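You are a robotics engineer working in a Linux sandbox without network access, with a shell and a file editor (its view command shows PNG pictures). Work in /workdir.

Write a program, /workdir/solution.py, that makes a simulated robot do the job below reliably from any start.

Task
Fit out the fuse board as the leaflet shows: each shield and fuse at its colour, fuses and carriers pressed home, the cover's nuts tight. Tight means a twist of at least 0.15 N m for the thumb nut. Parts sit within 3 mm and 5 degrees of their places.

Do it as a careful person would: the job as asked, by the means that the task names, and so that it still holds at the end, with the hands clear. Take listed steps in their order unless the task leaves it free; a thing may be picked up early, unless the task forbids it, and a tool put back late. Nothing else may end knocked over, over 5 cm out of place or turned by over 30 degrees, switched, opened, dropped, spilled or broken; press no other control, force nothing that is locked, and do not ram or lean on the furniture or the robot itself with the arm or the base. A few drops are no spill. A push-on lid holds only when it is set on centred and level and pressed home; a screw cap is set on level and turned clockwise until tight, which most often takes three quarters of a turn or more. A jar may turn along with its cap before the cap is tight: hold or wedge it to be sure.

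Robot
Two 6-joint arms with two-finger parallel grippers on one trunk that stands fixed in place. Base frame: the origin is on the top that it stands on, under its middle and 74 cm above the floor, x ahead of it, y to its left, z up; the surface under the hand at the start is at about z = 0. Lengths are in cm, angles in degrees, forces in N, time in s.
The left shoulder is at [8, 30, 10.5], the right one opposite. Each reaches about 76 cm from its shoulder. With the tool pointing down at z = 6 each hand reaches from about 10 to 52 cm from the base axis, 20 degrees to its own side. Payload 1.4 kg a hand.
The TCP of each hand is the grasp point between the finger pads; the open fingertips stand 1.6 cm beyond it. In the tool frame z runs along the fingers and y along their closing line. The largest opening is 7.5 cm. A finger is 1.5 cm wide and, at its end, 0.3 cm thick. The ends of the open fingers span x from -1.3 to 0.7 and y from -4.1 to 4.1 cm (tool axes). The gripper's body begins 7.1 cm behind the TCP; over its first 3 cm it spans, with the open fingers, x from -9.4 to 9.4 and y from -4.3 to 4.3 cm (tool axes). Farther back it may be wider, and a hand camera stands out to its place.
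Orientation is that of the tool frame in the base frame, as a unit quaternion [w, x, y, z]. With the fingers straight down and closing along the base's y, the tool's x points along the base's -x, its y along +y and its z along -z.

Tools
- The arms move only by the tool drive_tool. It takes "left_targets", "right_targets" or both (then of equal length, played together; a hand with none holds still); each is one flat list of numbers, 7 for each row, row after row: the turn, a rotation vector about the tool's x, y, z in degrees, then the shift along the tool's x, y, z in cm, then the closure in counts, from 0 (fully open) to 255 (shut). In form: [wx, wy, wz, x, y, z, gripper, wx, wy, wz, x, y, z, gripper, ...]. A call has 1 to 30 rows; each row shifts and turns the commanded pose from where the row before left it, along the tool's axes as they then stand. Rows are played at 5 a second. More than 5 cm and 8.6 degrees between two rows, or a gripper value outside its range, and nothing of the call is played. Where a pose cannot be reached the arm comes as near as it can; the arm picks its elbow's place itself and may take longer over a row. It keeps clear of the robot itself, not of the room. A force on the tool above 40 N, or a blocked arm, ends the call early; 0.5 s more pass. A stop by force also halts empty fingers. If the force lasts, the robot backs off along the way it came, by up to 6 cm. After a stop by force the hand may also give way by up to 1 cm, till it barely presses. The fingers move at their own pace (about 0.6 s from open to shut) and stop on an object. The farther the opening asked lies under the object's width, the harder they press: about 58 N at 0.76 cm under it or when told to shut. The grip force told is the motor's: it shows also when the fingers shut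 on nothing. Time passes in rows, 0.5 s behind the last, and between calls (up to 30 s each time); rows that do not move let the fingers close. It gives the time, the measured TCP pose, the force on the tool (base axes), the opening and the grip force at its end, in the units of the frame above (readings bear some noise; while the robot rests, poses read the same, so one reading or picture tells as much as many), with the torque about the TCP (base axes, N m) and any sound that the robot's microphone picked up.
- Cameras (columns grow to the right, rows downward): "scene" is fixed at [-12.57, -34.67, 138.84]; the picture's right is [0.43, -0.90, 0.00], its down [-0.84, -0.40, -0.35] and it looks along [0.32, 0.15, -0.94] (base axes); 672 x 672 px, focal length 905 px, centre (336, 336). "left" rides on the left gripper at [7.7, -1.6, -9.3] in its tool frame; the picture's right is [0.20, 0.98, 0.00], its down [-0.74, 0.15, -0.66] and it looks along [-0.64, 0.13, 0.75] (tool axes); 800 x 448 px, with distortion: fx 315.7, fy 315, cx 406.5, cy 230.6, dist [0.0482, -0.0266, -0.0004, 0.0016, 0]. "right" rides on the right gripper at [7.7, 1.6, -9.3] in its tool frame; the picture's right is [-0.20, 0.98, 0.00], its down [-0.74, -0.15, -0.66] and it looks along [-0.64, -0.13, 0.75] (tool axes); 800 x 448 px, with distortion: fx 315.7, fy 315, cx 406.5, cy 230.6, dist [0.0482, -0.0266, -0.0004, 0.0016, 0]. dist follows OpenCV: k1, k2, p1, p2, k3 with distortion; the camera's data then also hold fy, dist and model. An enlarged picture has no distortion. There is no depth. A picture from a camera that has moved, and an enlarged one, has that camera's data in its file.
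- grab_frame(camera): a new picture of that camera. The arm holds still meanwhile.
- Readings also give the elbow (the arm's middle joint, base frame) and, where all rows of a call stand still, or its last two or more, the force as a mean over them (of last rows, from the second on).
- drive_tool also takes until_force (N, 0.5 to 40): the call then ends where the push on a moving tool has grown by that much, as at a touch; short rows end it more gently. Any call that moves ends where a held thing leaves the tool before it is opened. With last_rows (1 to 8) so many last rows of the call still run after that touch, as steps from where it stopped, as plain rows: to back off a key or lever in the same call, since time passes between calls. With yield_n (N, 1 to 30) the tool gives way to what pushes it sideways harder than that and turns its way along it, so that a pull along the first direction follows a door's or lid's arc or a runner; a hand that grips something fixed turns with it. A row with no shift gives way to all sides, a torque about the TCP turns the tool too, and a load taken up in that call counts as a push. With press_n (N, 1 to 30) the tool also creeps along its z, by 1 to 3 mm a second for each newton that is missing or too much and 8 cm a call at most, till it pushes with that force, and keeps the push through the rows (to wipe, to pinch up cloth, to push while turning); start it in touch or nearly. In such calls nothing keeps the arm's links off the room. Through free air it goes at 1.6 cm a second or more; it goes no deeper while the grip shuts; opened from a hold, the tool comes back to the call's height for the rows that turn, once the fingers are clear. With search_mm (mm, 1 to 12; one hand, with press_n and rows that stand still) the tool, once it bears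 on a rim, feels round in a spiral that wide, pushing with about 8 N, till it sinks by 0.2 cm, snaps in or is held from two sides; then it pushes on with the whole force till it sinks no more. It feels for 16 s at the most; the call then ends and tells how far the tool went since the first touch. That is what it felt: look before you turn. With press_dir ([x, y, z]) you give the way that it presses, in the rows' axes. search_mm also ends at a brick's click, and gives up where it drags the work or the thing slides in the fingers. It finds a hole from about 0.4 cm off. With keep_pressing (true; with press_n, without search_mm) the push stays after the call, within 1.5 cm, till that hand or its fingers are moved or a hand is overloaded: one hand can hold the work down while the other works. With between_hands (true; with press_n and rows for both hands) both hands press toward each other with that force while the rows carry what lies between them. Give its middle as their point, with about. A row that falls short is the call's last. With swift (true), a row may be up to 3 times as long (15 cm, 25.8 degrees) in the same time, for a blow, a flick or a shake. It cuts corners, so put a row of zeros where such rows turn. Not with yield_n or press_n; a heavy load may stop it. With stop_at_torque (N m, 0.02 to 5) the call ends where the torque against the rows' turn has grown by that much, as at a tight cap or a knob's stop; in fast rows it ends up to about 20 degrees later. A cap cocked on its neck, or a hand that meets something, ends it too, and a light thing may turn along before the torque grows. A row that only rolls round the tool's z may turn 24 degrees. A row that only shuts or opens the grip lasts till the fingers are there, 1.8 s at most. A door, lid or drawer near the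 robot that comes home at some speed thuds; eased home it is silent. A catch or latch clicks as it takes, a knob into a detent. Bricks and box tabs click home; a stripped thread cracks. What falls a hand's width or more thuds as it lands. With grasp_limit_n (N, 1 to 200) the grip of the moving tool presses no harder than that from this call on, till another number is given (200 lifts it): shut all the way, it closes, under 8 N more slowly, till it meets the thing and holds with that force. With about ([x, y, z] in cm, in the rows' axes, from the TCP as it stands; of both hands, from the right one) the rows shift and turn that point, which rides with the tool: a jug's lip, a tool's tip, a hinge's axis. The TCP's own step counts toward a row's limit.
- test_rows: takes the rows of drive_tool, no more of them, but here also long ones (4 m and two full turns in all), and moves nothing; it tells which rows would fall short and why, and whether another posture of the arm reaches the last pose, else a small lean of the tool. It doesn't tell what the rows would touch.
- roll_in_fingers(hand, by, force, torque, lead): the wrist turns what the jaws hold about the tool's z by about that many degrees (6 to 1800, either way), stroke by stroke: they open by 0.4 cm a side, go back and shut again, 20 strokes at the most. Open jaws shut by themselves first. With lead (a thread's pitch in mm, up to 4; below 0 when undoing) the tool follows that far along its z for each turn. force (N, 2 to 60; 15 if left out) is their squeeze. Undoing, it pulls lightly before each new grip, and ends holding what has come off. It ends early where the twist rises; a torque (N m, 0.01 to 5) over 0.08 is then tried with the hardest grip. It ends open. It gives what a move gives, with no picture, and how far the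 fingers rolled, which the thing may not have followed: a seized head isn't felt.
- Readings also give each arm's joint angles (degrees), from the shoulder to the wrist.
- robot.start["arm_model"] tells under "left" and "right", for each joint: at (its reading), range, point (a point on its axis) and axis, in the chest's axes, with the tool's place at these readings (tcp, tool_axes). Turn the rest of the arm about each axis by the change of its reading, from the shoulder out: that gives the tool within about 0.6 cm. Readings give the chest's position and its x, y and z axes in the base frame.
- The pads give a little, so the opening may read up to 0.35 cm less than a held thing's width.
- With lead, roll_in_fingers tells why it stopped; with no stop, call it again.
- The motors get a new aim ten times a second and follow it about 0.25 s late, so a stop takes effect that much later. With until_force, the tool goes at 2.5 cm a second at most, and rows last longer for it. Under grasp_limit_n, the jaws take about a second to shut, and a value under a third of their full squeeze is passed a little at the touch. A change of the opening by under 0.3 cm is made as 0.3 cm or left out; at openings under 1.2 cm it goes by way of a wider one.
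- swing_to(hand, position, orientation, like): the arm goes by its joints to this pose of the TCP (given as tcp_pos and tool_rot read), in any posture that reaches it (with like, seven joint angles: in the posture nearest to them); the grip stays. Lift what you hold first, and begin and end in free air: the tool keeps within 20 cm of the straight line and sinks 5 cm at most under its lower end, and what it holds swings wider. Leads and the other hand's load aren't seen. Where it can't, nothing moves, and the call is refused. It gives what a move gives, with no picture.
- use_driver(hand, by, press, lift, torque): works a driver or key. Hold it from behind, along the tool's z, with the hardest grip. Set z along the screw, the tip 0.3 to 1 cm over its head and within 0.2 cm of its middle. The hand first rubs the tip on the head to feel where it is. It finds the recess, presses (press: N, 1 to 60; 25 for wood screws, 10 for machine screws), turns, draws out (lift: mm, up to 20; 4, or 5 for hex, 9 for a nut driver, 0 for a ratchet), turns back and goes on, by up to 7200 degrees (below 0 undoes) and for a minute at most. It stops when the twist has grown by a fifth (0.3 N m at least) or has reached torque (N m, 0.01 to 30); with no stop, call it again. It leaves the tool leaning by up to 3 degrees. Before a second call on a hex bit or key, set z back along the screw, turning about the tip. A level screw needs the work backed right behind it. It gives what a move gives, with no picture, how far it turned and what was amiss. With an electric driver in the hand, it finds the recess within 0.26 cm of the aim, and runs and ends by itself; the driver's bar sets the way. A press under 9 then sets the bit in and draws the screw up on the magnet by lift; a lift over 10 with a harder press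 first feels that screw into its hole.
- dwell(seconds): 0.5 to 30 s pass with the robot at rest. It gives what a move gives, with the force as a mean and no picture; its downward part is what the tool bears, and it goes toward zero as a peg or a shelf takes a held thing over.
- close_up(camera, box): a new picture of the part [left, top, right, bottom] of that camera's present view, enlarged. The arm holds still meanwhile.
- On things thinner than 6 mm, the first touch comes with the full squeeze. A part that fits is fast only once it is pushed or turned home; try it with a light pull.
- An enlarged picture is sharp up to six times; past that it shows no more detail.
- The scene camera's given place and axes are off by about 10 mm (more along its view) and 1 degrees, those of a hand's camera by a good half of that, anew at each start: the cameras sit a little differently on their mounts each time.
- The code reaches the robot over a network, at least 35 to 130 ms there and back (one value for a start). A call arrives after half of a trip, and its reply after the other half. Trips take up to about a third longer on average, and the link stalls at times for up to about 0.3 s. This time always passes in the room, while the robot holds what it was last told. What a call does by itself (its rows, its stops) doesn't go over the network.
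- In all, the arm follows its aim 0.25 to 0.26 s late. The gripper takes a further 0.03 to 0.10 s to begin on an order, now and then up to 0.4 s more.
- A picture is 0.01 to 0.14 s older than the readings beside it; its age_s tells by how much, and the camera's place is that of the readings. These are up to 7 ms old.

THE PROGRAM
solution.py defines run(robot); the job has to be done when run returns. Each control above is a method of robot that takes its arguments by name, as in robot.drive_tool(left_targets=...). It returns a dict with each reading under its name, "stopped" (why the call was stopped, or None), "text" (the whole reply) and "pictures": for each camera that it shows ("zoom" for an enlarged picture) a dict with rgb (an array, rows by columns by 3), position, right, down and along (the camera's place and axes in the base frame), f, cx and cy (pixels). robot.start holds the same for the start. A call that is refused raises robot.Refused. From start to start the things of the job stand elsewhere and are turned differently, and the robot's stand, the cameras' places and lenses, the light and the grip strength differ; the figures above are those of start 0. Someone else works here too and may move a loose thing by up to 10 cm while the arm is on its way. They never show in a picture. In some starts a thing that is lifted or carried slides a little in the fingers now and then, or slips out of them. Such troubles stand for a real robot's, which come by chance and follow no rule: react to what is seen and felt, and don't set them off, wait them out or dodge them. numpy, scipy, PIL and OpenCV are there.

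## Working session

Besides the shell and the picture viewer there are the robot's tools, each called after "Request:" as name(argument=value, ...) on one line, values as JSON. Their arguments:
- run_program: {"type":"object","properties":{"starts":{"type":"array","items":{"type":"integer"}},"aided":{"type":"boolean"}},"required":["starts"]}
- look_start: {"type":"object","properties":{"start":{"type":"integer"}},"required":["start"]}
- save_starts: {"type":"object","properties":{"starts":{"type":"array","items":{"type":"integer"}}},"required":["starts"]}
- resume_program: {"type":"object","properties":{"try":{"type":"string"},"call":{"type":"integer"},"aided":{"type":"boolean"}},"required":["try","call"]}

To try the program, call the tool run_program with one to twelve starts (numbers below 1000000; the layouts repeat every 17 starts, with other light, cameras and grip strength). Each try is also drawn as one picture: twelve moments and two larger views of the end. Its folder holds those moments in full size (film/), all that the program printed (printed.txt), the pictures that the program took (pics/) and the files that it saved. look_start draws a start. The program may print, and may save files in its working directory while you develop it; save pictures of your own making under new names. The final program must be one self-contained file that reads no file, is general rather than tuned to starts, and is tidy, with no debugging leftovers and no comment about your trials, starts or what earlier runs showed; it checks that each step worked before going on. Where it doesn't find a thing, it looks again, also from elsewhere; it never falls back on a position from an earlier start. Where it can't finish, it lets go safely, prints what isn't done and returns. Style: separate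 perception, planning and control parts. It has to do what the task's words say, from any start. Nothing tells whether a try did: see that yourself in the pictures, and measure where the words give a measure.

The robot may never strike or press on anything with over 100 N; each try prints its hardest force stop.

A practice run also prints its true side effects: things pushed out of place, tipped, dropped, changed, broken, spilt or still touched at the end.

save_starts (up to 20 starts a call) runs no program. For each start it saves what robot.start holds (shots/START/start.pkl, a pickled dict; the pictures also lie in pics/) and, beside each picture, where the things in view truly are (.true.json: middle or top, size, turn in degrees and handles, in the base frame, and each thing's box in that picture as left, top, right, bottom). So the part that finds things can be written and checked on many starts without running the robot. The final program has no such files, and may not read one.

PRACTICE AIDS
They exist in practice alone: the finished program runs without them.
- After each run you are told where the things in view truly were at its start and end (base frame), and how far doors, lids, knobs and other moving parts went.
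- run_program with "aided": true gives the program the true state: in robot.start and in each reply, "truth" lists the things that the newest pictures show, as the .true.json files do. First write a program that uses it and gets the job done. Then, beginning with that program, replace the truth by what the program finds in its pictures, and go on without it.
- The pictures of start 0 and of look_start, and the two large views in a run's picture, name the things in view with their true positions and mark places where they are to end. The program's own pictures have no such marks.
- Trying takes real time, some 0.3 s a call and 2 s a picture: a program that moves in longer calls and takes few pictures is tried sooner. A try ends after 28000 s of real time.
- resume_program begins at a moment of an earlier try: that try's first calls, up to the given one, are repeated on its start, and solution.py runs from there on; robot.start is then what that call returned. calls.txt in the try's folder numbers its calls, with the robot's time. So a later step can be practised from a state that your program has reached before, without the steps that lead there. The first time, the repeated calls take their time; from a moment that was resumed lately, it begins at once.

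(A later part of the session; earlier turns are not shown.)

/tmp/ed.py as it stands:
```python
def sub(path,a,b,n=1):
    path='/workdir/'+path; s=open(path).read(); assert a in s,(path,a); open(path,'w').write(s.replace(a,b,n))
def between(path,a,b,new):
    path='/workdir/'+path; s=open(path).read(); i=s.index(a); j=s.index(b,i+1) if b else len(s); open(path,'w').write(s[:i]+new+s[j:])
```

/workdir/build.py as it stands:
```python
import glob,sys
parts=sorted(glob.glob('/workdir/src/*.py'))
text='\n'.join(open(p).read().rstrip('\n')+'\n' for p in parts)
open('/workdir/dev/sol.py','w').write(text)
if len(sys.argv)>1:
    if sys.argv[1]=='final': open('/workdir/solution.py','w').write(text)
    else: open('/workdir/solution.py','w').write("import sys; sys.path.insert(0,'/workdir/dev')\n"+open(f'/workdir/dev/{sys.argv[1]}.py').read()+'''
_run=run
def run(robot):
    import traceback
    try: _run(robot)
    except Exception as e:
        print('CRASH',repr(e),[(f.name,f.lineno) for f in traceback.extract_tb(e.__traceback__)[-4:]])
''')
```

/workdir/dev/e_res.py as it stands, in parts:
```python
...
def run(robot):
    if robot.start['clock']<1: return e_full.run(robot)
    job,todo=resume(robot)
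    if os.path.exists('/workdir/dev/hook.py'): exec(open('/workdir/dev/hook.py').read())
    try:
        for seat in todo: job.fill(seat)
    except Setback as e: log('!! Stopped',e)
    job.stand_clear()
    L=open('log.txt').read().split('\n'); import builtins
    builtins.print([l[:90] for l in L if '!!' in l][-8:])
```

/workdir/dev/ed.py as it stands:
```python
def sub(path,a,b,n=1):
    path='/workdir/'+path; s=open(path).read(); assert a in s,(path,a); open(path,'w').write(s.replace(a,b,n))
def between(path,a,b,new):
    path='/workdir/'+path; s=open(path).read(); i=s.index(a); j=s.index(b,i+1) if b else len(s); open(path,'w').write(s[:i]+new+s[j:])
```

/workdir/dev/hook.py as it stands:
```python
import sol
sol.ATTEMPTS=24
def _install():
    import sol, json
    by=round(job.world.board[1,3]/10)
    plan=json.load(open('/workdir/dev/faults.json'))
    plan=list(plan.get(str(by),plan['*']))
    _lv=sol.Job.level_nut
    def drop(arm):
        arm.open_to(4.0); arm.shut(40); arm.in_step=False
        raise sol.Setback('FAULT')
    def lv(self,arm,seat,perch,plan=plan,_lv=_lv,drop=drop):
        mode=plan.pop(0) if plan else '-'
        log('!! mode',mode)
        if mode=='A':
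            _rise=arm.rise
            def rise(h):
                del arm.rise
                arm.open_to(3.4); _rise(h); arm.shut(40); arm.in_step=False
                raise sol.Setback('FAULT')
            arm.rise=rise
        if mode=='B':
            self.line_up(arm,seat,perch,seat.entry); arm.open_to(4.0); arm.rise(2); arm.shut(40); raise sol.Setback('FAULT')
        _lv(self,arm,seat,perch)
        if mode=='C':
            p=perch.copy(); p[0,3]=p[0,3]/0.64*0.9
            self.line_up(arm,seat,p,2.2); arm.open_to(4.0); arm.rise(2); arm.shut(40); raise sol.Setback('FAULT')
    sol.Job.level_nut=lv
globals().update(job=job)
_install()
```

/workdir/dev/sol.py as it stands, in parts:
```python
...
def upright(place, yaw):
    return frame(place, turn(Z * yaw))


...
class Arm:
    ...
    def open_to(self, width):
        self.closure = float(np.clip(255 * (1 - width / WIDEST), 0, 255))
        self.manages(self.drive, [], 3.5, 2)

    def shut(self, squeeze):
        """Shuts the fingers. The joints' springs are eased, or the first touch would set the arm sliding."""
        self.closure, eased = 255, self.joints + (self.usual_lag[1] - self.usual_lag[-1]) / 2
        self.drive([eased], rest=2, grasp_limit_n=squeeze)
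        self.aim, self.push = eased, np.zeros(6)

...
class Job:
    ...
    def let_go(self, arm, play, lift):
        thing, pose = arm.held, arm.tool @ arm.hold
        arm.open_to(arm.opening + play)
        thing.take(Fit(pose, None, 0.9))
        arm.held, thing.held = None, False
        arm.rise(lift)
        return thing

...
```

```bash
cd /workdir && d=$(ls -d runs/08* | tail -1); echo $d; grep "!!\|choose\|== \|>> seated\|observe.*nut\|thing " $d/log.txt | cut -c1-150 | head -90
```

```text
runs/084_start170
[1122] == left nut t 1296
[1130]    choose nut [19.3  24.73  0.7 ] left cost 0.0 open 3.7 skew 0 lean 0 relay
[1135]    thing l 0.93 [19.74 24.79  0.26] slope 0.7 yaw 11.0 nut -> [19.7  24.69  0.7 ] 0 11 0.93
[1138]    thing l 0.95 [19.78 24.67  0.47] slope 1.1 yaw 11.2 nut -> [19.75 24.6   0.7 ] 0 11 0.95
[1165]    choose nut [21.94  2.07  0.7 ] right cost 1.4 open 3.7 skew 0 lean 0 direct
[1172]    thing r 0.94 [21.93  2.71  0.62] slope 1.3 yaw 11.5 nut -> [21.93  2.68  0.7 ] 0 11 0.94
[1175]    thing r 0.85 [21.88  2.65  0.73] slope 1.3 yaw 11.4 nut -> [21.88  2.65  0.7 ] 0 11 0.85
[1188] !! mode B
[1203] !! Trying again: FAULT
[1212] >> seated nut None [([32.6, -4.7, 9.8], 3.0, 0, [9.1, 10.5])]
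[1217] >> seated nut None [([32.6, -4.7, 9.8], 3.0, 0, [9.1, 10.5])]
[1222] >> seated nut None [([32.6, -4.7, 9.8], 3.0, 0, [9.1, 10.5])]
[1222] !! Trying again: the left nut isn't in its seat
[1227]    observe 0.2s nut [39.2, -2.9, 7.7] 0.58
[1227]    observe 0.3s nut [33.0, -5.8, 9.9] 0.93
[1228]    choose nut [32.97 -5.84  9.85] right cost 6.4 open 3.7 skew 0 lean 0 direct
[1235]    thing r 0.93 [32.79 -5.71  9.47] slope 0.6 yaw -2.2 nut -> [32.92 -5.81  9.85] 0 -2 0.93
[1235]    choose nut [32.92 -5.81  9.85] right cost 6.4 open 3.7 skew 0 lean 0 direct
[1240]    thing r 0.93 [32.79 -5.72  9.48] slope 0.7 yaw -2.1 nut -> [32.91 -5.82  9.85] 0 -2 0.93
[1240]    choose nut [32.91 -5.82  9.85] right cost 6.4 open 3.7 skew 0 lean 0 direct
[1245]    thing r 0.93 [32.78 -5.72  9.46] slope 0.6 yaw 0.0 nut -> [32.91 -5.82  9.85] 0 -2 0.93
[1247]    thing r 0.92 [32.73 -5.73  9.55] slope 1.0 yaw -1.9 nut -> [32.89 -5.81  9.85] 0 -2 0.92
[1254] !! mode A
[1285] !! Trying again: FAULT
[1295] >> seated nut None [([32.6, -4.5, 9.8], -18.0, 0, [9.1, 10.5])]
[1300] >> seated nut None [([32.6, -4.5, 9.8], -18.0, 0, [9.1, 10.5])]
[1305] >> seated nut None [([32.6, -4.5, 9.8], -18.0, 0, [9.1, 10.5])]
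[1305] !! Trying again: the left nut isn't in its seat
[1310]    observe 0.3s nut [38.8, -2.8, 7.5] 0.54
[1310]    observe 0.3s nut [33.0, -5.7, 9.9] 0.93
[1311]    choose nut [32.98 -5.67  9.85] right cost 6.4 open 3.7 skew 0 lean 0 direct
[1318]    thing r 0.95 [32.78 -5.51  9.44] slope 0.6 yaw -0.2 nut -> [32.92 -5.62  9.85] 0 -4 0.95
[1318]    choose nut [32.92 -5.62  9.85] right cost 6.5 open 3.7 skew 0 lean 0 direct
[1325]    thing r 0.93 [32.85 -5.62  9.43] slope 0.1 yaw 0.3 nut -> [32.78 -5.47  9.85] 0 -4 0.93
[1325]    choose nut [32.78 -5.47  9.85] right cost 6.5 open 3.7 skew 0 lean 0 direct
[1330]    thing r 0.94 [32.88 -5.65  9.43] slope 0.2 yaw 0.2 nut -> [32.81 -5.5   9.85] 0 -4 0.94
[1333]    thing r 0.91 [32.82 -5.66  9.55] slope 0.5 yaw -3.5 nut -> [32.76 -5.49  9.85] 0 -4 0.91
[1344] !! mode -
[1510] >> seated nut [ 0.04 -0.   -0.11  0.39 -0.05  0.01] [([32.5, -1.7, 9.8], 152.0, 0, [9.1, 10.5])]
[1510] == right nut t 0
[1515]    choose nut [12.36 23.7   0.7 ] left cost 1.3 open 3.7 skew 0 lean 30 relay
[1520]    thing l 0.94 [12.51 23.86  0.55] slope 0.9 yaw 14.3 nut -> [12.5  23.84  0.7 ] 0 14 0.94
[1523]    thing l 0.85 [12.55 23.7   0.72] slope 0.6 yaw 12.0 nut -> [12.55 23.7   0.7 ] 0 14 0.85
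[1551]    choose nut [22.04  1.91  0.7 ] right cost 0.6 open 3.7 skew 0 lean 0 direct
[1558]    thing r 0.94 [22.03  2.42  0.48] slope 1.1 yaw 13.8 nut -> [22.03  2.33  0.7 ] 0 14 0.94
[1560]    thing r 0.89 [21.96  2.33  0.7 ] slope 0.6 yaw 13.8 nut -> [21.96  2.33  0.7 ] 0 14 0.89
[1574] !! mode C
[1628] !! Trying again: FAULT
[1637] >> seated nut None [([32.6, -14.1, 9.8], 22.0, 180, [9.1, 10.5])]
[1642] >> seated nut None [([32.6, -14.1, 9.8], 22.0, 180, [9.1, 10.5])]
[1647] >> seated nut None [([32.6, -14.1, 9.8], 22.0, 180, [9.1, 10.5])]
[1652] >> seated nut None [([32.6, -14.1, 9.8], 22.0, 180, [9.1, 10.5])]
[1652] !! Trying again: the right nut isn't in its seat
[1657]    observe 0.6s nut [32.5, -15.3, 9.9] 0.50
[1658]    choose nut [ 32.45 -15.55   9.85] right cost 5.0 open 3.7 skew 0 lean 0 direct
[1665]    thing r 0.75 [ 32.42 -15.14   8.93] slope 1.1 yaw -0.6 nut -> [ 32.4  -14.96   9.85] 180 14 0.79
[1665]    choose nut [ 32.4  -14.96   9.85] right cost 6.9 open 3.7 skew 0 lean 45 relay
[1672]    thing r 0.68 [ 32.44 -14.96   9.53] slope 179.8 yaw 13.6 nut -> [ 32.43 -15.42   9.85] 180 14 0.73
[1672]    choose nut [ 32.43 -15.42   9.85] right cost 6.9 open 3.7 skew 0 lean 45 relay
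[1677]    thing r 0.70 [ 32.46 -14.96   9.57] slope 179.7 yaw 13.6 nut -> [ 32.45 -15.36   9.85] 180 14 0.71
[1679]    thing r 0.72 [ 32.44 -14.93   9.63] slope 179.8 yaw 13.6 nut -> [ 32.43 -15.53   9.85] 180 14 0.72
[1711]    choose nut [ 15.95 -11.74   1.05] left cost 4.8 open 3.7 skew 0 lean 30 relay
[1720]    thing l 0.88 [ 16.5  -12.17   0.84] slope 90.2 yaw 94.5 nut -> [ 16.45 -12.05   1.05] 90 100 0.88
[1726]    thing l 0.90 [ 16.62 -12.56   1.  ] slope 90.4 yaw 93.9 nut -> [ 16.61 -12.51   1.05] 90 -80 0.90
[1729]    thing l 0.85 [ 16.59 -12.51   1.09] slope 90.3 yaw 115.0 nut -> [ 16.61 -12.58   1.05] 90 -79 0.85
[1755]    choose nut [22.04  2.06  0.7 ] right cost 0.3 open 3.7 skew 0 lean 0 direct
[1761]    observe 0.7s nut [22.2, 3.2, 0.7] 0.92
[1762]    thing r 0.96 [22.2   3.19  0.62] slope 1.2 yaw -0.0 nut -> [22.21  3.16  0.7 ] 0 60 0.96
[1764]    thing r 0.88 [22.13  3.14  0.75] slope 0.8 yaw 60.5 nut -> [22.12  3.15  0.7 ] 0 60 0.88
[1778] !! mode -
[1945] >> seated nut [ 0.03  0.   -0.12 -1.48  0.59  0.  ] [([32.5, -18.3, 9.8], -62.0, 0, [9.1, 10.5])]
```

```bash
cd /workdir && python3 - <<'E'
import sys; sys.path.insert(0,'dev')
from ed import *
sub('dev/hook.py',"if mode=='A':","if mode in 'AD':")
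sub('dev/hook.py',"""                arm.open_to(3.4); _rise(h); arm.shut(40); arm.in_step=False
""","""                arm.open_to(3.4); _rise(h); arm.shut(40); arm.in_step=False
                if mode=='D':
                    t=self.let_go(arm,1,0); t.score=0; t.pose=sol.upright((40,60,.7),0); self.begun.clear()
""")
E
echo '{"3":"D---C","*":"AC-B"}' > dev/faults.json; python3 build.py e_res
```

```text
(no output)
```

Request:
resume_program(try="079_start168", call=1197, aided=true)

```text
start 168: the program ran to its end; ended at 2324 s after 675 calls; force stops 0; side effects: none; picture: runs/085_start168/film.png
truly, at the start (base frame, cm): white fuse shield middle [44.7, 56.2, 0.5], turned -86.0 degrees; blue fuse shield middle [48.4, 41.3, 0.5], turned -132.0 degrees; red fuse shield middle [49.8, 74.4, 0.5], turned -4.0 degrees; green fuse shield middle [36.2, 59.1, 0.5], turned -58.0 degrees; fuse cover middle [47.4, 1.8, 2.6], turned 128.0 degrees; white cartridge fuse middle [34.6, 57.0, 1.3], turned -137.0 degrees; blue cartridge fuse middle [37.9, 47.4, 0.5], turned 126.0 degrees; red cartridge fuse middle [20.7, 64.8, 0.6], turned -124.0 degrees; green cartridge fuse middle [25.3, 53.1, 0.8], turned -166.0 degrees; fuse carrier middle [14.0, 25.0, 1.6], turned 38.0 degrees; fuse carrier middle [17.1, 7.2, 1.6], turned -135.0 degrees; fuse carrier middle [32.8, 4.9, 1.6], turned -126.0 degrees; fuse carrier middle [10.1, 3.3, 1.6], turned 28.0 degrees; thumb nut middle [37.8, 67.4, 0.7], turned -38.0 degrees; thumb nut middle [12.6, 59.8, 0.7], turned -70.0 degrees; fuse rest middle [21.0, 53.9, 1.2], turned -71.0 degrees
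truly, at the end (base frame, cm): white fuse shield middle [32.6, 35.1, 4.7], turned -90.0 degrees; blue fuse shield middle [32.6, 31.7, 4.7], turned 90.0 degrees; red fuse shield middle [32.6, 28.3, 4.7], turned 90.0 degrees; green fuse shield middle [32.5, 24.9, 4.7], turned 90.0 degrees; fuse cover middle [32.6, 30.0, 8.3], turned 90.0 degrees; fuse carrier middle [32.5, 24.9, 6.8], turned -90.0 degrees; fuse carrier middle [32.5, 35.1, 6.8], turned -89.0 degrees; fuse carrier middle [32.5, 31.7, 6.8], turned 90.0 degrees; fuse carrier middle [32.5, 28.3, 6.8], turned -90.0 degrees; thumb nut middle [32.5, 21.7, 9.8], turned 83.0 degrees; thumb nut middle [32.5, 38.3, 9.8], turned -78.0 degrees; fuse rest middle [20.9, 53.9, 1.2], turned -72.0 degrees
ns/079_start168/cp_cover.pkl [0.07 0.59]
['[1288] !! Trying again: something lies on the cover', '[1292] !! mode -', '[1307] !! Trying again: something lies on the cover', '[1356] !! mode -', '[1534] !! mode C', '[1575] !! Trying again: FAULT', "[1599] !! Trying again: the right nut isn't in its seat", '[1720] !! mode -']
```

```bash
cd /workdir && d=$(ls -d runs/08* | tail -1); echo $d; grep "!!\|choose\|== \|>> seated\|observe.*nut\|lower" $d/log.txt | cut -c1-120 | head -70
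```

```text
runs/085_start168
[1199] == left nut t 1271
[1199]    choose nut [11.98 60.19  0.7 ] left cost 0.3 open 3.7 skew 0 lean 0 direct
[1219] !! mode D
[1243]    lower 0.73 z 10.72 F [ 0.6 -0.2  4.3] w 2.18
[1251] !! Trying again: FAULT
[1253]    choose nut [37.33 67.67  0.7 ] left cost 1.2 open 3.7 skew 0 lean 0 direct
[1272] !! mode -
[1288]    lower 2.29 z 12.29 F [ 1.  -1.2  5.9] w 2.11
[1288] !! Trying again: something lies on the cover
[1292] !! mode -
[1307]    lower 2.24 z 12.25 F [ 0.8 -0.4  6.7] w 2.11
[1307] !! Trying again: something lies on the cover
[1328]    lower 0.88 z 2.03 F [-2.  -0.3  4.8] w 2.11
[1338]    observe 0.3s nut [31.9, 35.6, 9.8] 0.87
[1339]    choose nut [31.91 35.64  9.85] left cost 5.0 open 3.7 skew 0 lean 0 direct
[1356] !! mode -
[1376]    lower 1.07 z 10.93 F [ 1.9 -0.7  7.5] w 2.18
[1400]    lower 0.14 z 11.45 F [ 1.1 -1.1  0.8] w 2.18
[1512] >> seated nut [-0.   -0.02 -0.14 -0.64 -1.42  0.  ] [([32.5, 38.3, 9.8], -78.0, 0, [9.1, 10.5])]
[1512] == right nut t 0
[1514]    choose nut [19.92  6.1   0.7 ] left cost 0.3 open 3.7 skew 0 lean 0 direct
[1534] !! mode C
[1556]    lower 0.81 z 10.72 F [0.6 1.7 6.3] w 2.07
[1575] !! Trying again: FAULT
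[1584] >> seated nut None [([32.3, 25.4, 9.8], -21.0, 180, [9.1, 10.5])]
[1589] >> seated nut None [([32.3, 25.4, 9.8], -21.0, 180, [9.1, 10.5])]
[1594] >> seated nut None [([32.3, 25.4, 9.8], -21.0, 180, [9.1, 10.5])]
[1599] >> seated nut None [([32.3, 25.4, 9.8], -21.0, 180, [9.1, 10.5])]
[1599] !! Trying again: the right nut isn't in its seat
[1604]    observe 0.5s nut [31.6, 25.2, 9.8] 0.64
[1604]    choose nut [31.63 25.22  9.85] left cost 5.0 open 3.7 skew 0 lean 0 direct
[1611]    choose nut [31.7  25.7   9.85] right cost 6.9 open 3.7 skew 0 lean 45 relay
[1621]    choose nut [31.49 25.04  9.85] left cost 6.9 open 3.7 skew 0 lean 45 relay
[1656]    lower 1.53 z 2.81 F [-0.3 -1.5  3.8] w 2.04
[1664]    choose nut [20.15  2.01  1.05] left cost 4.0 open 3.7 skew 0 lean 35 relay
[1696]    lower 1.13 z 2.31 F [-1.3 -1.3  5.1] w 2.07
[1699]    choose nut [23.98  8.01  0.7 ] left cost 0.3 open 3.7 skew 0 lean 0 direct
[1720] !! mode -
[1743]    lower 0.80 z 10.70 F [2.  0.2 7.2] w 2.04
[1762]    lower 0.07 z 11.55 F [0.  0.7 2.4] w 2.04
[1869] >> seated nut [-0.    0.02 -0.08 -0.43 -2.33 -0.  ] [([32.5, 21.7, 9.8], 83.0, 0, [9.1, 10.5])]
```

```bash
cd /workdir && rm dev/hook.py && python3 build.py final && python3 lint.py; python3 -m py_compile solution.py && cp solution.py sol_v086.py && cp -r src src_bak86 && awk 'length>120' solution.py | wc -l && diff sol_v080.py solution.py
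```

```text
0
1223a1224,1231
>     def over_board(self, place):
>         x, y, z = carry(inverse(self.board), place)
>         return -11 < x < 16 and abs(y) < 6.5 and z > BOARD_TOP
> 
>     def next_up(self, kind):
>         """The loose things of a kind that may be taken next. One that was last seen over the board goes first."""
>         return [thing for thing in self.loose(kind) if self.over_board(thing.place)] or self.loose(kind)
> 
1299a1308,1313
>         elif kind is NUT:
>             bodies = self.fixtures()
>             for body in bodies:
>                 place = view.ground(pixel, body.corners[:, 2].max() + height)
>                 if clearance(place[None] - Z * height, [body]) < 0.1 and clearance(place[None], bodies) > 0.3:
>                     options.append(frame(place, pose[:3, :3]))
1450c1464,1465
<         if clearance(thing.place[None], BOARD.shape.bodies(self.world.board), 20) < thing.kind.half.max() + 2:
---
>         room = clearance(thing.place[None], BOARD.shape.bodies(self.world.board), 20)
>         if room < thing.kind.half.max() + 2 or self.world.over_board(thing.place):
1645,1646c1660,1664
<                 place = Z * (0.2 if kind is NUT else 0) + tool[:, 2] * (0.45 - FINGERTIP)
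<                 found.append(Grip(frame(place, tool), width, 0, 0.2 * (45 - gain) if gain > 29 else DIRECT_LIMIT))
---
>                 pose = frame(Z * (0.2 if kind is NUT else 0) + tool[:, 2] * (0.45 - FINGERTIP), tool)
>                 if thing.place[2] > kind.rise(rotation) + 0.5:    # the fingertips keep off what it lies on
>                     room = kind.rise(rotation) + (carry(pose, finger_points(2.0)) @ rotation[2]).min()
>                     pose = shifted(pose, rotation[2] * max(0, 0.2 - room))
>                 found.append(Grip(pose, width, 0, 0.2 * (45 - gain) if gain > 29 else DIRECT_LIMIT))
2382a2401,2403
>                 if self.world.over_board(near):
>                     self.scout.board_top(arm)
>                     yield
2411,2413c2432,2434
<         """The loose things of a kind; searches if none is known, and after a false find goes on from there."""
<         lost = self.world.loose(kind)
<         while not any(thing.score > 0.2 for thing in self.world.loose(kind)):
---
>         """The things of a kind to choose from; searches if none is known, and after a false find goes on from there."""
>         lost = self.world.next_up(kind)
>         while not any(thing.score > 0.2 for thing in self.world.next_up(kind)):
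2419c2440
<         return [thing for thing in self.world.loose(kind) if thing.score > 0.2]
---
>         return [thing for thing in self.world.next_up(kind) if thing.score > 0.2]
2700c2721,2724
<         arm.lower(raised(pose, -1.1), 0.25)
---
>         if arm.lower(raised(pose, -1.1), 0.25) > 1.7:
>             for other in self.world.loose(NUT):
>                 other.take(Fit(pose @ arm.hold, None, 0))
>             raise Setback("something lies on the cover")
```

Request:
run_program(starts=[191,192,193,194,195,196,197,198,199,200,201,202])

```text
start 191: the program ran to its end; ended at 2249 s after 1770 calls; force stops 0; side effects: none; picture: runs/086_start191/film.png
truly, at the start (base frame, cm): white fuse shield middle [37.0, 20.0, 0.5], turned -86.0 degrees; blue fuse shield middle [46.9, 3.4, 0.5], turned 11.0 degrees; red fuse shield middle [28.9, 30.9, 0.5], turned 111.0 degrees; green fuse shield middle [45.8, 18.0, 0.5], turned 103.0 degrees; fuse cover middle [47.8, -39.5, 2.6], turned -6.0 degrees; white cartridge fuse middle [39.0, 8.6, 0.3], turned -123.0 degrees; blue cartridge fuse middle [20.9, 2.3, 0.5], turned 51.0 degrees; red cartridge fuse middle [46.0, 24.5, 0.6], turned 113.0 degrees; green cartridge fuse middle [31.8, 13.0, 0.8], turned 140.0 degrees; fuse carrier middle [38.8, -31.3, 1.6], turned -80.0 degrees; fuse carrier middle [28.1, -36.3, 1.6], turned 92.0 degrees; fuse carrier middle [36.2, -51.1, 1.6], turned -69.0 degrees; thumb nut middle [36.0, 37.7, 0.7], turned -173.0 degrees; thumb nut middle [14.9, 28.1, 0.7], turned 17.0 degrees; fuse rest middle [26.0, 15.0, 1.2], turned -90.0 degrees; fuse board leaflet middle [62.8, -2.1, 13.3], turned -98.0 degrees
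truly, at the end (base frame, cm): white fuse shield middle [32.5, -4.8, 4.7], turned -90.0 degrees; blue fuse shield middle [32.5, -8.3, 4.7], turned -91.0 degrees; red fuse shield middle [32.6, -11.6, 4.7], turned 90.0 degrees; green fuse shield middle [32.6, -15.1, 4.7], turned 90.0 degrees; fuse cover middle [32.5, -10.1, 8.3], turned 91.0 degrees; white cartridge fuse middle [32.5, -4.9, 6.5], turned -90.0 degrees; red cartridge fuse middle [32.5, -11.7, 6.8], turned 90.0 degrees; fuse carrier middle [32.5, -8.3, 6.8], turned -90.0 degrees; fuse carrier middle [32.5, -15.1, 6.8], turned -90.0 degrees; fuse carrier middle [32.5, -4.9, 6.8], turned -90.0 degrees; fuse carrier middle [32.5, -11.7, 6.8], turned 90.0 degrees; thumb nut middle [32.5, -1.7, 9.8], turned 84.0 degrees; thumb nut middle [32.5, -18.3, 9.8], turned 19.0 degrees; fuse rest middle [25.8, 15.2, 1.2], turned -90.0 degrees
Trying again: the white fuse has gone
Trying again: no hand can take the white fuse
The fuse board is fitted out.

start 192: the program ran to its end; ended at 1943 s after 1450 calls; force stops 1, the hardest at 40 N; side effects: none; picture: runs/086_start192/film.png
truly, at the start (base frame, cm): white fuse shield middle [41.7, 1.1, 0.5], turned -74.0 degrees; blue fuse shield middle [44.9, -11.3, 0.5], turned -84.0 degrees; red fuse shield middle [40.5, 7.7, 0.5], turned -161.0 degrees; green fuse shield middle [36.5, -6.8, 0.5], turned 15.0 degrees; fuse cover middle [36.8, -59.2, 2.6], turned -117.0 degrees; white cartridge fuse middle [26.2, 1.7, 1.3], turned -75.0 degrees; blue cartridge fuse middle [37.4, -12.3, 0.5], turned 134.0 degrees; red cartridge fuse middle [9.5, -10.0, 0.6], turned 16.0 degrees; green cartridge fuse middle [26.0, -6.8, 2.1], turned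 -90.0 degrees; fuse carrier middle [19.5, -49.5, 1.6], turned -14.0 degrees; fuse carrier middle [12.9, -45.8, 1.6], turned -53.0 degrees; fuse carrier middle [13.1, -61.3, 1.6], turned 148.0 degrees; fuse carrier middle [33.0, -75.3, 1.6], turned -174.0 degrees; thumb nut middle [23.8, 14.2, 0.7], turned -111.0 degrees; thumb nut middle [16.2, 8.0, 0.7], turned -128.0 degrees; fuse board leaflet middle [57.1, -36.5, 13.3], turned -89.0 degrees
truly, at the end (base frame, cm): red fuse shield middle [32.5, -31.7, 4.7], turned -90.0 degrees; green fuse shield middle [32.4, -35.1, 4.7], turned -90.0 degrees; fuse cover middle [32.5, -29.9, 8.3], turned -90.0 degrees; fuse carrier middle [32.5, -28.3, 6.8], turned -90.0 degrees; fuse carrier middle [32.5, -24.9, 6.8], turned -90.0 degrees; fuse carrier middle [32.5, -31.7, 6.8], turned 90.0 degrees; fuse carrier middle [32.5, -35.1, 6.8], turned 90.0 degrees; thumb nut middle [32.5, -38.3, 9.8], turned -39.0 degrees; thumb nut middle [32.5, -21.7, 9.8], turned 143.0 degrees
The fuse board is fitted out.

start 193: the program ran to its end; ended at 2702 s after 2077 calls; force stops 0; side effects: none; picture: runs/086_start193/film.png
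truly, at the start (base frame, cm): white fuse shield middle [50.1, 15.2, 0.5], turned -68.0 degrees; blue fuse shield middle [44.6, 1.8, 0.5], turned -57.0 degrees; red fuse shield middle [48.4, 21.8, 0.5], turned -75.0 degrees; green fuse shield middle [37.2, 11.3, 0.5], turned -101.0 degrees; fuse cover middle [36.7, -43.3, 2.6], turned 91.0 degrees; white cartridge fuse middle [14.0, -1.4, 0.3], turned -25.0 degrees; blue cartridge fuse middle [21.0, -4.9, 0.5], turned -61.0 degrees; red cartridge fuse middle [31.1, 14.2, 0.6], turned 95.0 degrees; green cartridge fuse middle [30.2, 9.7, 1.4], turned -96.0 degrees; fuse carrier middle [19.4, -11.3, 1.6], turned 149.0 degrees; fuse carrier middle [20.9, -35.2, 1.6], turned 37.0 degrees; fuse carrier middle [27.4, -43.0, 1.6], turned -35.0 degrees; fuse carrier middle [12.7, -48.5, 1.6], turned 27.0 degrees; thumb nut middle [29.7, 27.1, 0.7], turned 83.0 degrees; thumb nut middle [17.2, 30.2, 0.7], turned -15.0 degrees; fuse rest middle [26.0, 15.0, 1.2], turned -90.0 degrees
truly, at the end (base frame, cm): white fuse shield middle [32.5, -4.9, 4.7], turned -90.0 degrees; blue fuse shield middle [32.5, -8.2, 4.7], turned -90.0 degrees; red fuse shield middle [32.5, -11.7, 4.7], turned -90.0 degrees; green fuse shield middle [32.5, -15.1, 4.7], turned -90.0 degrees; fuse cover middle [32.5, -10.1, 8.3], turned 91.0 degrees; fuse carrier middle [32.5, -15.1, 6.8], turned 90.0 degrees; fuse carrier middle [32.5, -4.9, 6.8], turned 90.0 degrees; fuse carrier middle [32.5, -8.3, 6.8], turned 90.0 degrees; fuse carrier middle [32.5, -11.7, 6.8], turned 90.0 degrees; thumb nut middle [32.5, -1.7, 9.8], turned 52.0 degrees; thumb nut middle [32.5, -18.3, 9.8], turned 155.0 degrees; fuse rest middle [26.0, 15.0, 1.2], turned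 -90.0 degrees
Trying again: the white fuse won't start in its clips
Trying again: the white fuse isn't home
Trying again: the right arm can't reach along a line
Trying again: the fingers didn't get hold of the white fuse
Trying again: the fingers didn't get hold of the white fuse
Trying again: the left arm can't reach along a line
Trying again: the left arm can't reach along a line
The fuse board is fitted out.

start 194: the program ran to its end; ended at 1781 s after 1375 calls; force stops 0; side effects: none; picture: runs/086_start194/film.png
truly, at the start (base frame, cm): white fuse shield middle [29.6, -10.3, 0.5], turned -88.0 degrees; blue fuse shield middle [35.6, -12.9, 0.5], turned -174.0 degrees; red fuse shield middle [50.3, 4.7, 0.5], turned -128.0 degrees; green fuse shield middle [39.2, -5.3, 0.5], turned -109.0 degrees; fuse cover middle [35.5, -61.5, 2.6], turned -102.0 degrees; white cartridge fuse middle [6.7, -8.3, 0.3], turned 19.0 degrees; blue cartridge fuse middle [17.7, -12.8, 0.5], turned 22.0 degrees; red cartridge fuse middle [20.0, 7.4, 0.6], turned 9.0 degrees; green cartridge fuse middle [17.3, -8.3, 0.8], turned 16.0 degrees; fuse carrier middle [12.4, -46.0, 1.6], turned 5.0 degrees; fuse carrier middle [4.2, -53.3, 1.6], turned 67.0 degrees; fuse carrier middle [16.5, -53.2, 1.6], turned -53.0 degrees; fuse carrier middle [17.9, -61.5, 1.6], turned 36.0 degrees; thumb nut middle [24.5, -2.8, 0.7], turned 148.0 degrees; thumb nut middle [27.6, 2.8, 0.7], turned -81.0 degrees; fuse board leaflet middle [58.7, -28.0, 13.3], turned -106.0 degrees
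truly, at the end (base frame, cm): blue fuse shield middle [32.5, -28.3, 4.7], turned 90.0 degrees; red fuse shield middle [32.5, -31.7, 4.7], turned -90.0 degrees; green fuse shield middle [32.4, -35.1, 4.7], turned 90.0 degrees; fuse cover middle [32.6, -29.9, 8.3], turned -90.0 degrees; fuse carrier middle [32.5, -28.3, 6.8], turned 90.0 degrees; fuse carrier middle [32.5, -24.9, 6.8], turned 90.0 degrees; fuse carrier middle [32.5, -35.1, 6.8], turned -90.0 degrees; fuse carrier middle [32.5, -31.7, 6.8], turned -90.0 degrees; thumb nut middle [32.5, -38.3, 9.8], turned -166.0 degrees; thumb nut middle [32.5, -21.7, 9.8], turned 29.0 degrees; fuse rest middle [13.7, -11.8, 1.2], turned -74.0 degrees
The fuse board is fitted out.

start 195: the program ran to its end; ended at 2375 s after 1743 calls; force stops 0; side effects: none; picture: runs/086_start195/film.png
truly, at the start (base frame, cm): white fuse shield middle [37.3, 28.9, 0.5], turned -93.0 degrees; blue fuse shield middle [34.8, 17.7, 0.5], turned -4.0 degrees; red fuse shield middle [48.9, 38.5, 0.5], turned 80.0 degrees; green fuse shield middle [44.0, 24.8, 0.5], turned -176.0 degrees; fuse cover middle [30.5, -33.4, 2.6], turned -88.0 degrees; white cartridge fuse middle [18.2, 32.3, 0.3], turned -171.0 degrees; blue cartridge fuse middle [16.4, 13.0, 1.1], turned -45.0 degrees; red cartridge fuse middle [24.0, 28.3, 1.2], turned -30.0 degrees; green cartridge fuse middle [32.3, 23.5, 0.8], turned -107.0 degrees; fuse carrier middle [18.9, -11.2, 1.6], turned -116.0 degrees; fuse carrier middle [21.2, -18.1, 1.6], turned 180.0 degrees; fuse carrier middle [14.5, -45.6, 1.6], turned -7.0 degrees; thumb nut middle [33.6, 51.0, 0.7], turned 85.0 degrees; fuse rest middle [21.8, 19.7, 1.2],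 turned -117.0 degrees; fuse board leaflet middle [57.4, -3.7, 13.3], turned -82.0 degrees
truly, at the end (base frame, cm): white fuse shield middle [32.6, 5.1, 4.7], turned 90.0 degrees; blue fuse shield middle [32.4, 1.8, 4.7], turned -90.0 degrees; red fuse shield middle [32.5, -1.7, 4.7], turned -90.0 degrees; green fuse shield middle [32.6, -5.1, 4.7], turned 90.0 degrees; fuse cover middle [32.6, 0.0, 8.3], turned -90.0 degrees; fuse carrier middle [32.5, 5.1, 6.8], turned -90.0 degrees; fuse carrier middle [32.5, -1.7, 6.8], turned -90.0 degrees; fuse carrier middle [32.5, 1.7, 6.8], turned -90.0 degrees; fuse carrier middle [32.5, -5.1, 6.8], turned 90.0 degrees; thumb nut middle [32.5, 8.3, 9.8], turned -121.0 degrees; thumb nut middle [32.5, -8.3, 9.8], turned -45.0 degrees; fuse rest middle [21.8, 19.7, 1.2], turned -117.0 degrees
Trying again: the red fuse has gone
The fuse board is fitted out.

start 196: the program ran to its end; ended at 2079 s after 1612 calls; force stops 0; side effects: none; picture: runs/086_start196/film.png
truly, at the start (base frame, cm): white fuse shield middle [46.6, 39.5, 0.5], turned 18.0 degrees; blue fuse shield middle [42.3, 30.9, 0.5], turned -71.0 degrees; red fuse shield middle [43.1, 48.4, 0.5], turned -178.0 degrees; green fuse shield middle [38.2, 41.5, 0.5], turned -6.0 degrees; fuse cover middle [38.0, -18.5, 2.6], turned 117.0 degrees; white cartridge fuse middle [23.7, 45.4, 0.3], turned 135.0 degrees; blue cartridge fuse middle [20.1, 23.1, 0.5], turned -171.0 degrees; red cartridge fuse middle [13.7, 45.5, 0.6], turned -56.0 degrees; green cartridge fuse middle [31.4, 34.8, 0.8], turned -130.0 degrees; fuse carrier middle [24.5, -14.5, 1.6], turned -6.0 degrees; fuse carrier middle [26.5, -22.7, 1.6],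 turned 174.0 degrees; fuse carrier middle [7.9, -15.5, 1.6], turned 83.0 degrees; fuse carrier middle [30.1, -43.4, 1.6], turned 36.0 degrees; thumb nut middle [28.2, 49.6, 0.7], turned -150.0 degrees; thumb nut middle [14.1, 35.3, 0.7], turned -70.0 degrees; fuse rest middle [26.0, 35.0, 1.2], turned -90.0 degrees
truly, at the end (base frame, cm): blue fuse shield middle [32.5, 11.6, 4.7], turned 90.0 degrees; red fuse shield middle [32.5, 8.3, 4.7], turned 91.0 degrees; green fuse shield middle [32.6, 4.9, 4.7], turned -90.0 degrees; fuse cover middle [32.5, 10.1, 8.3], turned 90.0 degrees; white cartridge fuse middle [32.5, 15.1, 6.5], turned -90.0 degrees; green cartridge fuse middle [32.5, 4.9, 7.0], turned 90.0 degrees; fuse carrier middle [32.5, 11.7, 6.8], turned -90.0 degrees; fuse carrier middle [32.5, 4.9, 6.8], turned -90.0 degrees; fuse carrier middle [32.5, 15.1, 6.8], turned 90.0 degrees; fuse carrier middle [32.5, 8.3, 6.8], turned 90.0 degrees; thumb nut middle [32.5, 18.3, 9.8], turned -21.0 degrees; thumb nut middle [32.5, 1.7, 9.8], turned 142.0 degrees; fuse rest middle [25.9, 35.0, 1.2], turned -90.0 degrees
The fuse board is fitted out.

start 197: the program ran to its end; ended at 1950 s after 1562 calls; force stops 0; side effects: none; picture: runs/086_start197/film.png
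truly, at the start (base frame, cm): white fuse shield middle [30.7, 3.3, 0.5], turned -81.0 degrees; blue fuse shield middle [43.4, -22.1, 0.5], turned -31.0 degrees; red fuse shield middle [41.9, 5.6, 0.5], turned -60.0 degrees; green fuse shield middle [46.3, -2.6, 0.5], turned 69.0 degrees; fuse cover middle [41.1, -59.8, 2.6], turned -63.0 degrees; white cartridge fuse middle [39.2, -9.7, 0.3], turned 71.0 degrees; blue cartridge fuse middle [36.3, -13.2, 0.5], turned -71.0 degrees; red cartridge fuse middle [23.6, -3.8, 1.9], turned -106.0 degrees; green cartridge fuse middle [32.2, -2.8, 0.8], turned -64.0 degrees; fuse carrier middle [12.4, -47.1, 1.6], turned 81.0 degrees; fuse carrier middle [9.7, -57.3, 1.6], turned 103.0 degrees; fuse carrier middle [25.9, -64.9, 1.6], turned -33.0 degrees; fuse carrier middle [26.6, -78.1, 1.6], turned -124.0 degrees; thumb nut middle [30.8, 8.2, 0.7], turned -121.0 degrees; fuse board leaflet middle [62.9, -40.1, 13.3], turned -83.0 degrees; fuse rest middle [22.2, -9.0, 1.2], turned -106.0 degrees
truly, at the end (base frame, cm): red fuse shield middle [32.5, -31.7, 4.7], turned -90.0 degrees; green fuse shield middle [32.5, -35.2, 4.7], turned 90.0 degrees; fuse cover middle [32.5, -30.0, 8.3], turned -90.0 degrees; fuse carrier middle [32.5, -28.3, 6.8], turned 90.0 degrees; fuse carrier middle [32.5, -24.9, 6.8], turned 90.0 degrees; fuse carrier middle [32.5, -31.7, 6.8], turned -90.0 degrees; fuse carrier middle [32.5, -35.1, 6.8], turned -90.0 degrees; thumb nut middle [32.5, -38.3, 9.8], turned -141.0 degrees; thumb nut middle [32.5, -21.7, 9.8], turned -23.0 degrees; large burner cap middle [21.5, 83.0, 0.6], turned -90.0 degrees; small flame ring middle [30.5, 82.5, 0.6], turned -90.0 degrees; large burner base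 middle [39.5, 82.5, 1.2], turned -90.0 degrees
Trying again: the blue shield has gone
Trying again: the fingers didn't get hold of the carrier
The fuse board is fitted out.

start 198: the program ran to its end; ended at 1946 s after 1449 calls; force stops 0; side effects: none; picture: runs/086_start198/film.png
truly, at the start (base frame, cm): white fuse shield middle [38.4, 60.3, 0.5], turned -81.0 degrees; blue fuse shield middle [37.5, 47.8, 0.5], turned -155.0 degrees; red fuse shield middle [45.2, 66.9, 0.5], turned 128.0 degrees; green fuse shield middle [40.9, 54.5, 0.5], turned -75.0 degrees; fuse cover middle [39.5, 1.7, 2.6], turned 144.0 degrees; white cartridge fuse middle [6.9, 48.8, 0.3], turned -149.0 degrees; blue cartridge fuse middle [18.3, 42.5, 0.5], turned 127.0 degrees; red cartridge fuse middle [31.5, 61.8, 0.6], turned -172.0 degrees; green cartridge fuse middle [20.2, 53.2, 0.8], turned -179.0 degrees; fuse carrier middle [13.8, 22.7, 1.6], turned -158.0 degrees; fuse carrier middle [8.3, 9.8, 1.6], turned -35.0 degrees; fuse carrier middle [14.9, 5.8, 1.6], turned -125.0 degrees; fuse carrier middle [23.5, -12.3, 1.6], turned -67.0 degrees; thumb nut middle [31.9, 70.2, 0.7], turned -39.0 degrees; fuse rest middle [26.0, 55.0, 1.2], turned -90.0 degrees; fuse board leaflet middle [56.0, 39.9, 13.3], turned -93.0 degrees
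truly, at the end (base frame, cm): white fuse shield middle [32.5, 35.0, 4.7], turned 90.0 degrees; red fuse shield middle [32.5, 28.2, 4.7], turned -90.0 degrees; green fuse shield middle [32.6, 24.9, 4.7], turned 90.0 degrees; fuse cover middle [32.6, 30.0, 8.3], turned -90.0 degrees; blue cartridge fuse middle [32.5, 31.7, 6.7], turned -90.0 degrees; red cartridge fuse middle [32.4, 28.3, 6.8], turned 90.0 degrees; green cartridge fuse middle [32.5, 24.9, 7.0], turned 90.0 degrees; fuse carrier middle [32.5, 24.9, 6.8], turned -90.0 degrees; fuse carrier middle [32.5, 31.7, 6.8], turned -90.0 degrees; fuse carrier middle [32.5, 28.3, 6.8], turned -90.0 degrees; fuse carrier middle [32.5, 35.1, 6.8], turned 89.0 degrees; thumb nut middle [32.5, 21.7, 9.8], turned -170.0 degrees; thumb nut middle [32.5, 38.3, 9.8], turned 63.0 degrees; fuse rest middle [26.0, 55.0, 1.2], turned -90.0 degrees
Trying again: the red shield has gone
The fuse board is fitted out.

start 199: the program ran to its end; ended at 2302 s after 1840 calls; force stops 0; side effects: none; picture: runs/086_start199/film.png
truly, at the start (base frame, cm): white fuse shield middle [45.9, 29.0, 0.5], turned 134.0 degrees; blue fuse shield middle [40.8, 16.8, 0.5], turned -113.0 degrees; red fuse shield middle [38.4, 40.8, 0.5], turned -106.0 degrees; green fuse shield middle [41.6, 22.6, 0.5], turned -95.0 degrees; fuse cover middle [48.1, -30.6, 2.6], turned -10.0 degrees; white cartridge fuse middle [45.1, 35.9, 0.3], turned -157.0 degrees; blue cartridge fuse middle [28.6, 17.8, 0.5], turned -24.0 degrees; red cartridge fuse middle [39.9, 30.5, 0.6], turned 38.0 degrees; green cartridge fuse middle [22.7, 22.4, 2.1], turned -91.0 degrees; fuse carrier middle [31.5, -24.5, 1.6], turned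 -95.0 degrees; fuse carrier middle [12.2, -18.3, 1.6], turned -158.0 degrees; fuse carrier middle [29.9, -37.0, 1.6], turned -87.0 degrees; fuse carrier middle [17.1, -44.5, 1.6], turned -84.0 degrees; thumb nut middle [25.8, 49.9, 0.7], turned -134.0 degrees; thumb nut middle [21.6, 36.1, 0.7], turned 68.0 degrees; fuse rest middle [22.8, 24.2, 1.2], turned -91.0 degrees
truly, at the end (base frame, cm): white fuse shield middle [32.5, 5.2, 4.7], turned 90.0 degrees; blue fuse shield middle [32.6, 1.7, 4.7], turned -90.0 degrees; red fuse shield middle [32.5, -1.7, 4.7], turned 90.0 degrees; green fuse shield middle [32.6, -5.1, 4.7], turned 90.0 degrees; fuse cover middle [32.6, -0.1, 8.3], turned -90.0 degrees; white cartridge fuse middle [32.6, 5.1, 6.5], turned 90.0 degrees; red cartridge fuse middle [32.5, -1.7, 6.8], turned -90.0 degrees; fuse carrier middle [32.5, 5.1, 6.8], turned -89.0 degrees; fuse carrier middle [32.5, -5.1, 6.8], turned -90.0 degrees; fuse carrier middle [32.5, -1.7, 6.8], turned 90.0 degrees; fuse carrier middle [32.5, 1.7, 6.8], turned 90.0 degrees; thumb nut middle [32.5, -8.3, 9.8], turned 138.0 degrees; thumb nut middle [32.5, 8.3, 9.8], turned -147.0 degrees; fuse rest middle [22.8, 24.2, 1.2], turned -91.0 degrees
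Trying again: the carrier has gone
Trying again: the carrier won't go on
The fuse board is fitted out.

start 200: the program ran to its end; ended at 1946 s after 1604 calls; force stops 0; side effects: none; picture: runs/086_start200/film.png
truly, at the start (base frame, cm): white fuse shield middle [34.3, -2.3, 0.5], turned 114.0 degrees; blue fuse shield middle [38.8, -13.6, 0.5], turned -92.0 degrees; red fuse shield middle [44.2, 5.6, 0.5], turned -83.0 degrees; green fuse shield middle [43.0, -3.3, 0.5], turned 97.0 degrees; fuse cover middle [34.9, -62.8, 2.6], turned -91.0 degrees; white cartridge fuse middle [41.7, -8.2, 0.3], turned 40.0 degrees; blue cartridge fuse middle [11.5, -7.9, 0.5], turned 126.0 degrees; red cartridge fuse middle [21.2, 8.4, 0.6], turned 73.0 degrees; green cartridge fuse middle [31.4, -8.0, 0.8], turned -23.0 degrees; fuse carrier middle [12.4, -43.4, 1.6], turned -162.0 degrees; fuse carrier middle [17.8, -54.8, 1.6], turned -13.0 degrees; fuse carrier middle [24.3, -58.7, 1.6], turned -12.0 degrees; fuse carrier middle [26.5, -73.0, 1.6], turned 113.0 degrees; thumb nut middle [33.1, 22.3, 0.7], turned 140.0 degrees; thumb nut middle [18.4, 13.0, 0.7], turned 28.0 degrees; fuse board leaflet middle [58.6, -38.3, 13.3], turned -107.0 degrees
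truly, at the end (base frame, cm): red fuse shield middle [32.6, -31.7, 4.7], turned -90.0 degrees; green fuse shield middle [32.5, -35.0, 4.7], turned -90.0 degrees; fuse cover middle [32.5, -30.0, 8.3], turned -90.0 degrees; fuse carrier middle [32.5, -35.1, 6.8], turned -90.0 degrees; fuse carrier middle [32.5, -24.9, 6.8], turned -90.0 degrees; fuse carrier middle [32.5, -28.3, 6.8], turned -90.0 degrees; fuse carrier middle [32.5, -31.7, 6.8], turned 90.0 degrees; thumb nut middle [32.5, -38.3, 9.8], turned -163.0 degrees; thumb nut middle [32.5, -21.7, 9.8], turned -62.0 degrees
Trying again: the carrier has gone
The fuse board is fitted out.

start 201: the program ran to its end; ended at 1917 s after 1489 calls; force stops 0; side effects: none; picture: runs/086_start201/film.png
truly, at the start (base frame, cm): white fuse shield middle [46.3, 39.1, 0.5], turned -109.0 degrees; blue fuse shield middle [31.6, 36.7, 0.5], turned -91.0 degrees; red fuse shield middle [44.8, 50.9, 0.5], turned -143.0 degrees; green fuse shield middle [36.6, 48.1, 0.5], turned -74.0 degrees; fuse cover middle [40.2, -10.0, 2.6], turned 96.0 degrees; white cartridge fuse middle [34.8, 48.6, 1.3], turned 3.0 degrees; blue cartridge fuse middle [21.9, 28.2, 0.5], turned 79.0 degrees; red cartridge fuse middle [44.4, 40.0, 1.6], turned 22.0 degrees; green cartridge fuse middle [22.6, 48.3, 1.5], turned -65.0 degrees; fuse carrier middle [19.5, 9.7, 1.6], turned -38.0 degrees; fuse carrier middle [9.4, -2.7, 1.6], turned -165.0 degrees; fuse carrier middle [19.7, -11.1, 1.6], turned -78.0 degrees; fuse carrier middle [21.0, -23.3, 1.6], turned 39.0 degrees; thumb nut middle [17.1, 56.0, 0.7], turned -157.0 degrees; thumb nut middle [9.8, 48.5, 0.7], turned 105.0 degrees; fuse rest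 middle [26.1, 49.1, 1.2], turned -76.0 degrees
truly, at the end (base frame, cm): white fuse shield middle [32.6, 25.1, 4.7], turned 90.0 degrees; blue fuse shield middle [32.5, 21.8, 4.7], turned -90.0 degrees; green fuse shield middle [32.5, 14.9, 4.7], turned 90.0 degrees; fuse cover middle [32.6, 19.9, 8.3], turned 90.0 degrees; white cartridge fuse middle [32.5, 25.1, 6.5], turned -90.0 degrees; red cartridge fuse middle [32.5, 18.3, 6.8], turned -90.0 degrees; green cartridge fuse middle [32.5, 14.9, 7.0], turned -90.0 degrees; fuse carrier middle [32.5, 25.1, 6.8], turned -90.0 degrees; fuse carrier middle [32.5, 18.3, 6.8], turned -90.0 degrees; fuse carrier middle [32.5, 21.7, 6.8], turned -90.0 degrees; fuse carrier middle [32.5, 14.9, 6.8], turned 90.0 degrees; thumb nut middle [32.5, 11.7, 9.8], turned -85.0 degrees; thumb nut middle [32.5, 28.3, 9.8], turned 8.0 degrees; fuse rest middle [26.1, 49.1, 1.2], turned -76.0 degrees
Trying again: the left arm stopped: stopped in row 3 (left hand): the held thing left the tool; the commanded pose is now the measured one
Trying again: the left arm stopped: stopped in row 3 (left hand): the held thing left the tool; the commanded pose is now the measured one
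The fuse board is fitted out.

start 202: the program ran to its end; ended at 1915 s after 1487 calls; force stops 0; side effects: none; picture: runs/086_start202/film.png
truly, at the start (base frame, cm): white fuse shield middle [44.7, 56.2, 0.5], turned -86.0 degrees; blue fuse shield middle [48.4, 41.3, 0.5], turned -132.0 degrees; red fuse shield middle [49.8, 74.4, 0.5], turned -4.0 degrees; green fuse shield middle [36.2, 59.1, 0.5], turned -58.0 degrees; fuse cover middle [47.4, 1.8, 2.6], turned 128.0 degrees; white cartridge fuse middle [34.6, 57.0, 1.3], turned -137.0 degrees; blue cartridge fuse middle [37.9, 47.4, 0.5], turned 126.0 degrees; red cartridge fuse middle [20.7, 64.8, 0.6], turned -124.0 degrees; green cartridge fuse middle [25.3, 53.1, 0.8], turned -166.0 degrees; fuse carrier middle [14.0, 25.0, 1.6], turned 38.0 degrees; fuse carrier middle [17.1, 7.2, 1.6], turned -135.0 degrees; fuse carrier middle [32.8, 4.9, 1.6], turned -126.0 degrees; fuse carrier middle [10.1, 3.3, 1.6], turned 28.0 degrees; thumb nut middle [37.8, 67.4, 0.7], turned -38.0 degrees; thumb nut middle [12.6, 59.8, 0.7], turned -70.0 degrees; fuse rest middle [21.0, 53.9, 1.2], turned -71.0 degrees
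truly, at the end (base frame, cm): white fuse shield middle [32.6, 35.0, 4.7], turned 90.0 degrees; blue fuse shield middle [32.5, 31.6, 4.7], turned 90.0 degrees; red fuse shield middle [32.6, 28.2, 4.7], turned 90.0 degrees; green fuse shield middle [32.5, 24.9, 4.7], turned 89.0 degrees; fuse cover middle [32.5, 30.1, 8.3], turned 90.0 degrees; white cartridge fuse middle [32.5, 35.1, 6.5], turned 90.0 degrees; blue cartridge fuse middle [32.5, 31.7, 6.7], turned -90.0 degrees; red cartridge fuse middle [32.5, 28.3, 6.8], turned 90.0 degrees; green cartridge fuse middle [32.4, 24.9, 7.0], turned 90.0 degrees; fuse carrier middle [32.5, 24.9, 6.8], turned -90.0 degrees; fuse carrier middle [32.5, 31.7, 6.8], turned 90.0 degrees; fuse carrier middle [32.5, 35.1, 6.8], turned -90.0 degrees; fuse carrier middle [32.5, 28.3, 6.8], turned -90.0 degrees; thumb nut middle [32.5, 21.7, 9.8], turned 47.0 degrees; thumb nut middle [32.5, 38.3, 9.8], turned 102.0 degrees; fuse rest middle [20.9, 53.9, 1.2], turned -72.0 degrees
The fuse board is fitted out.
```

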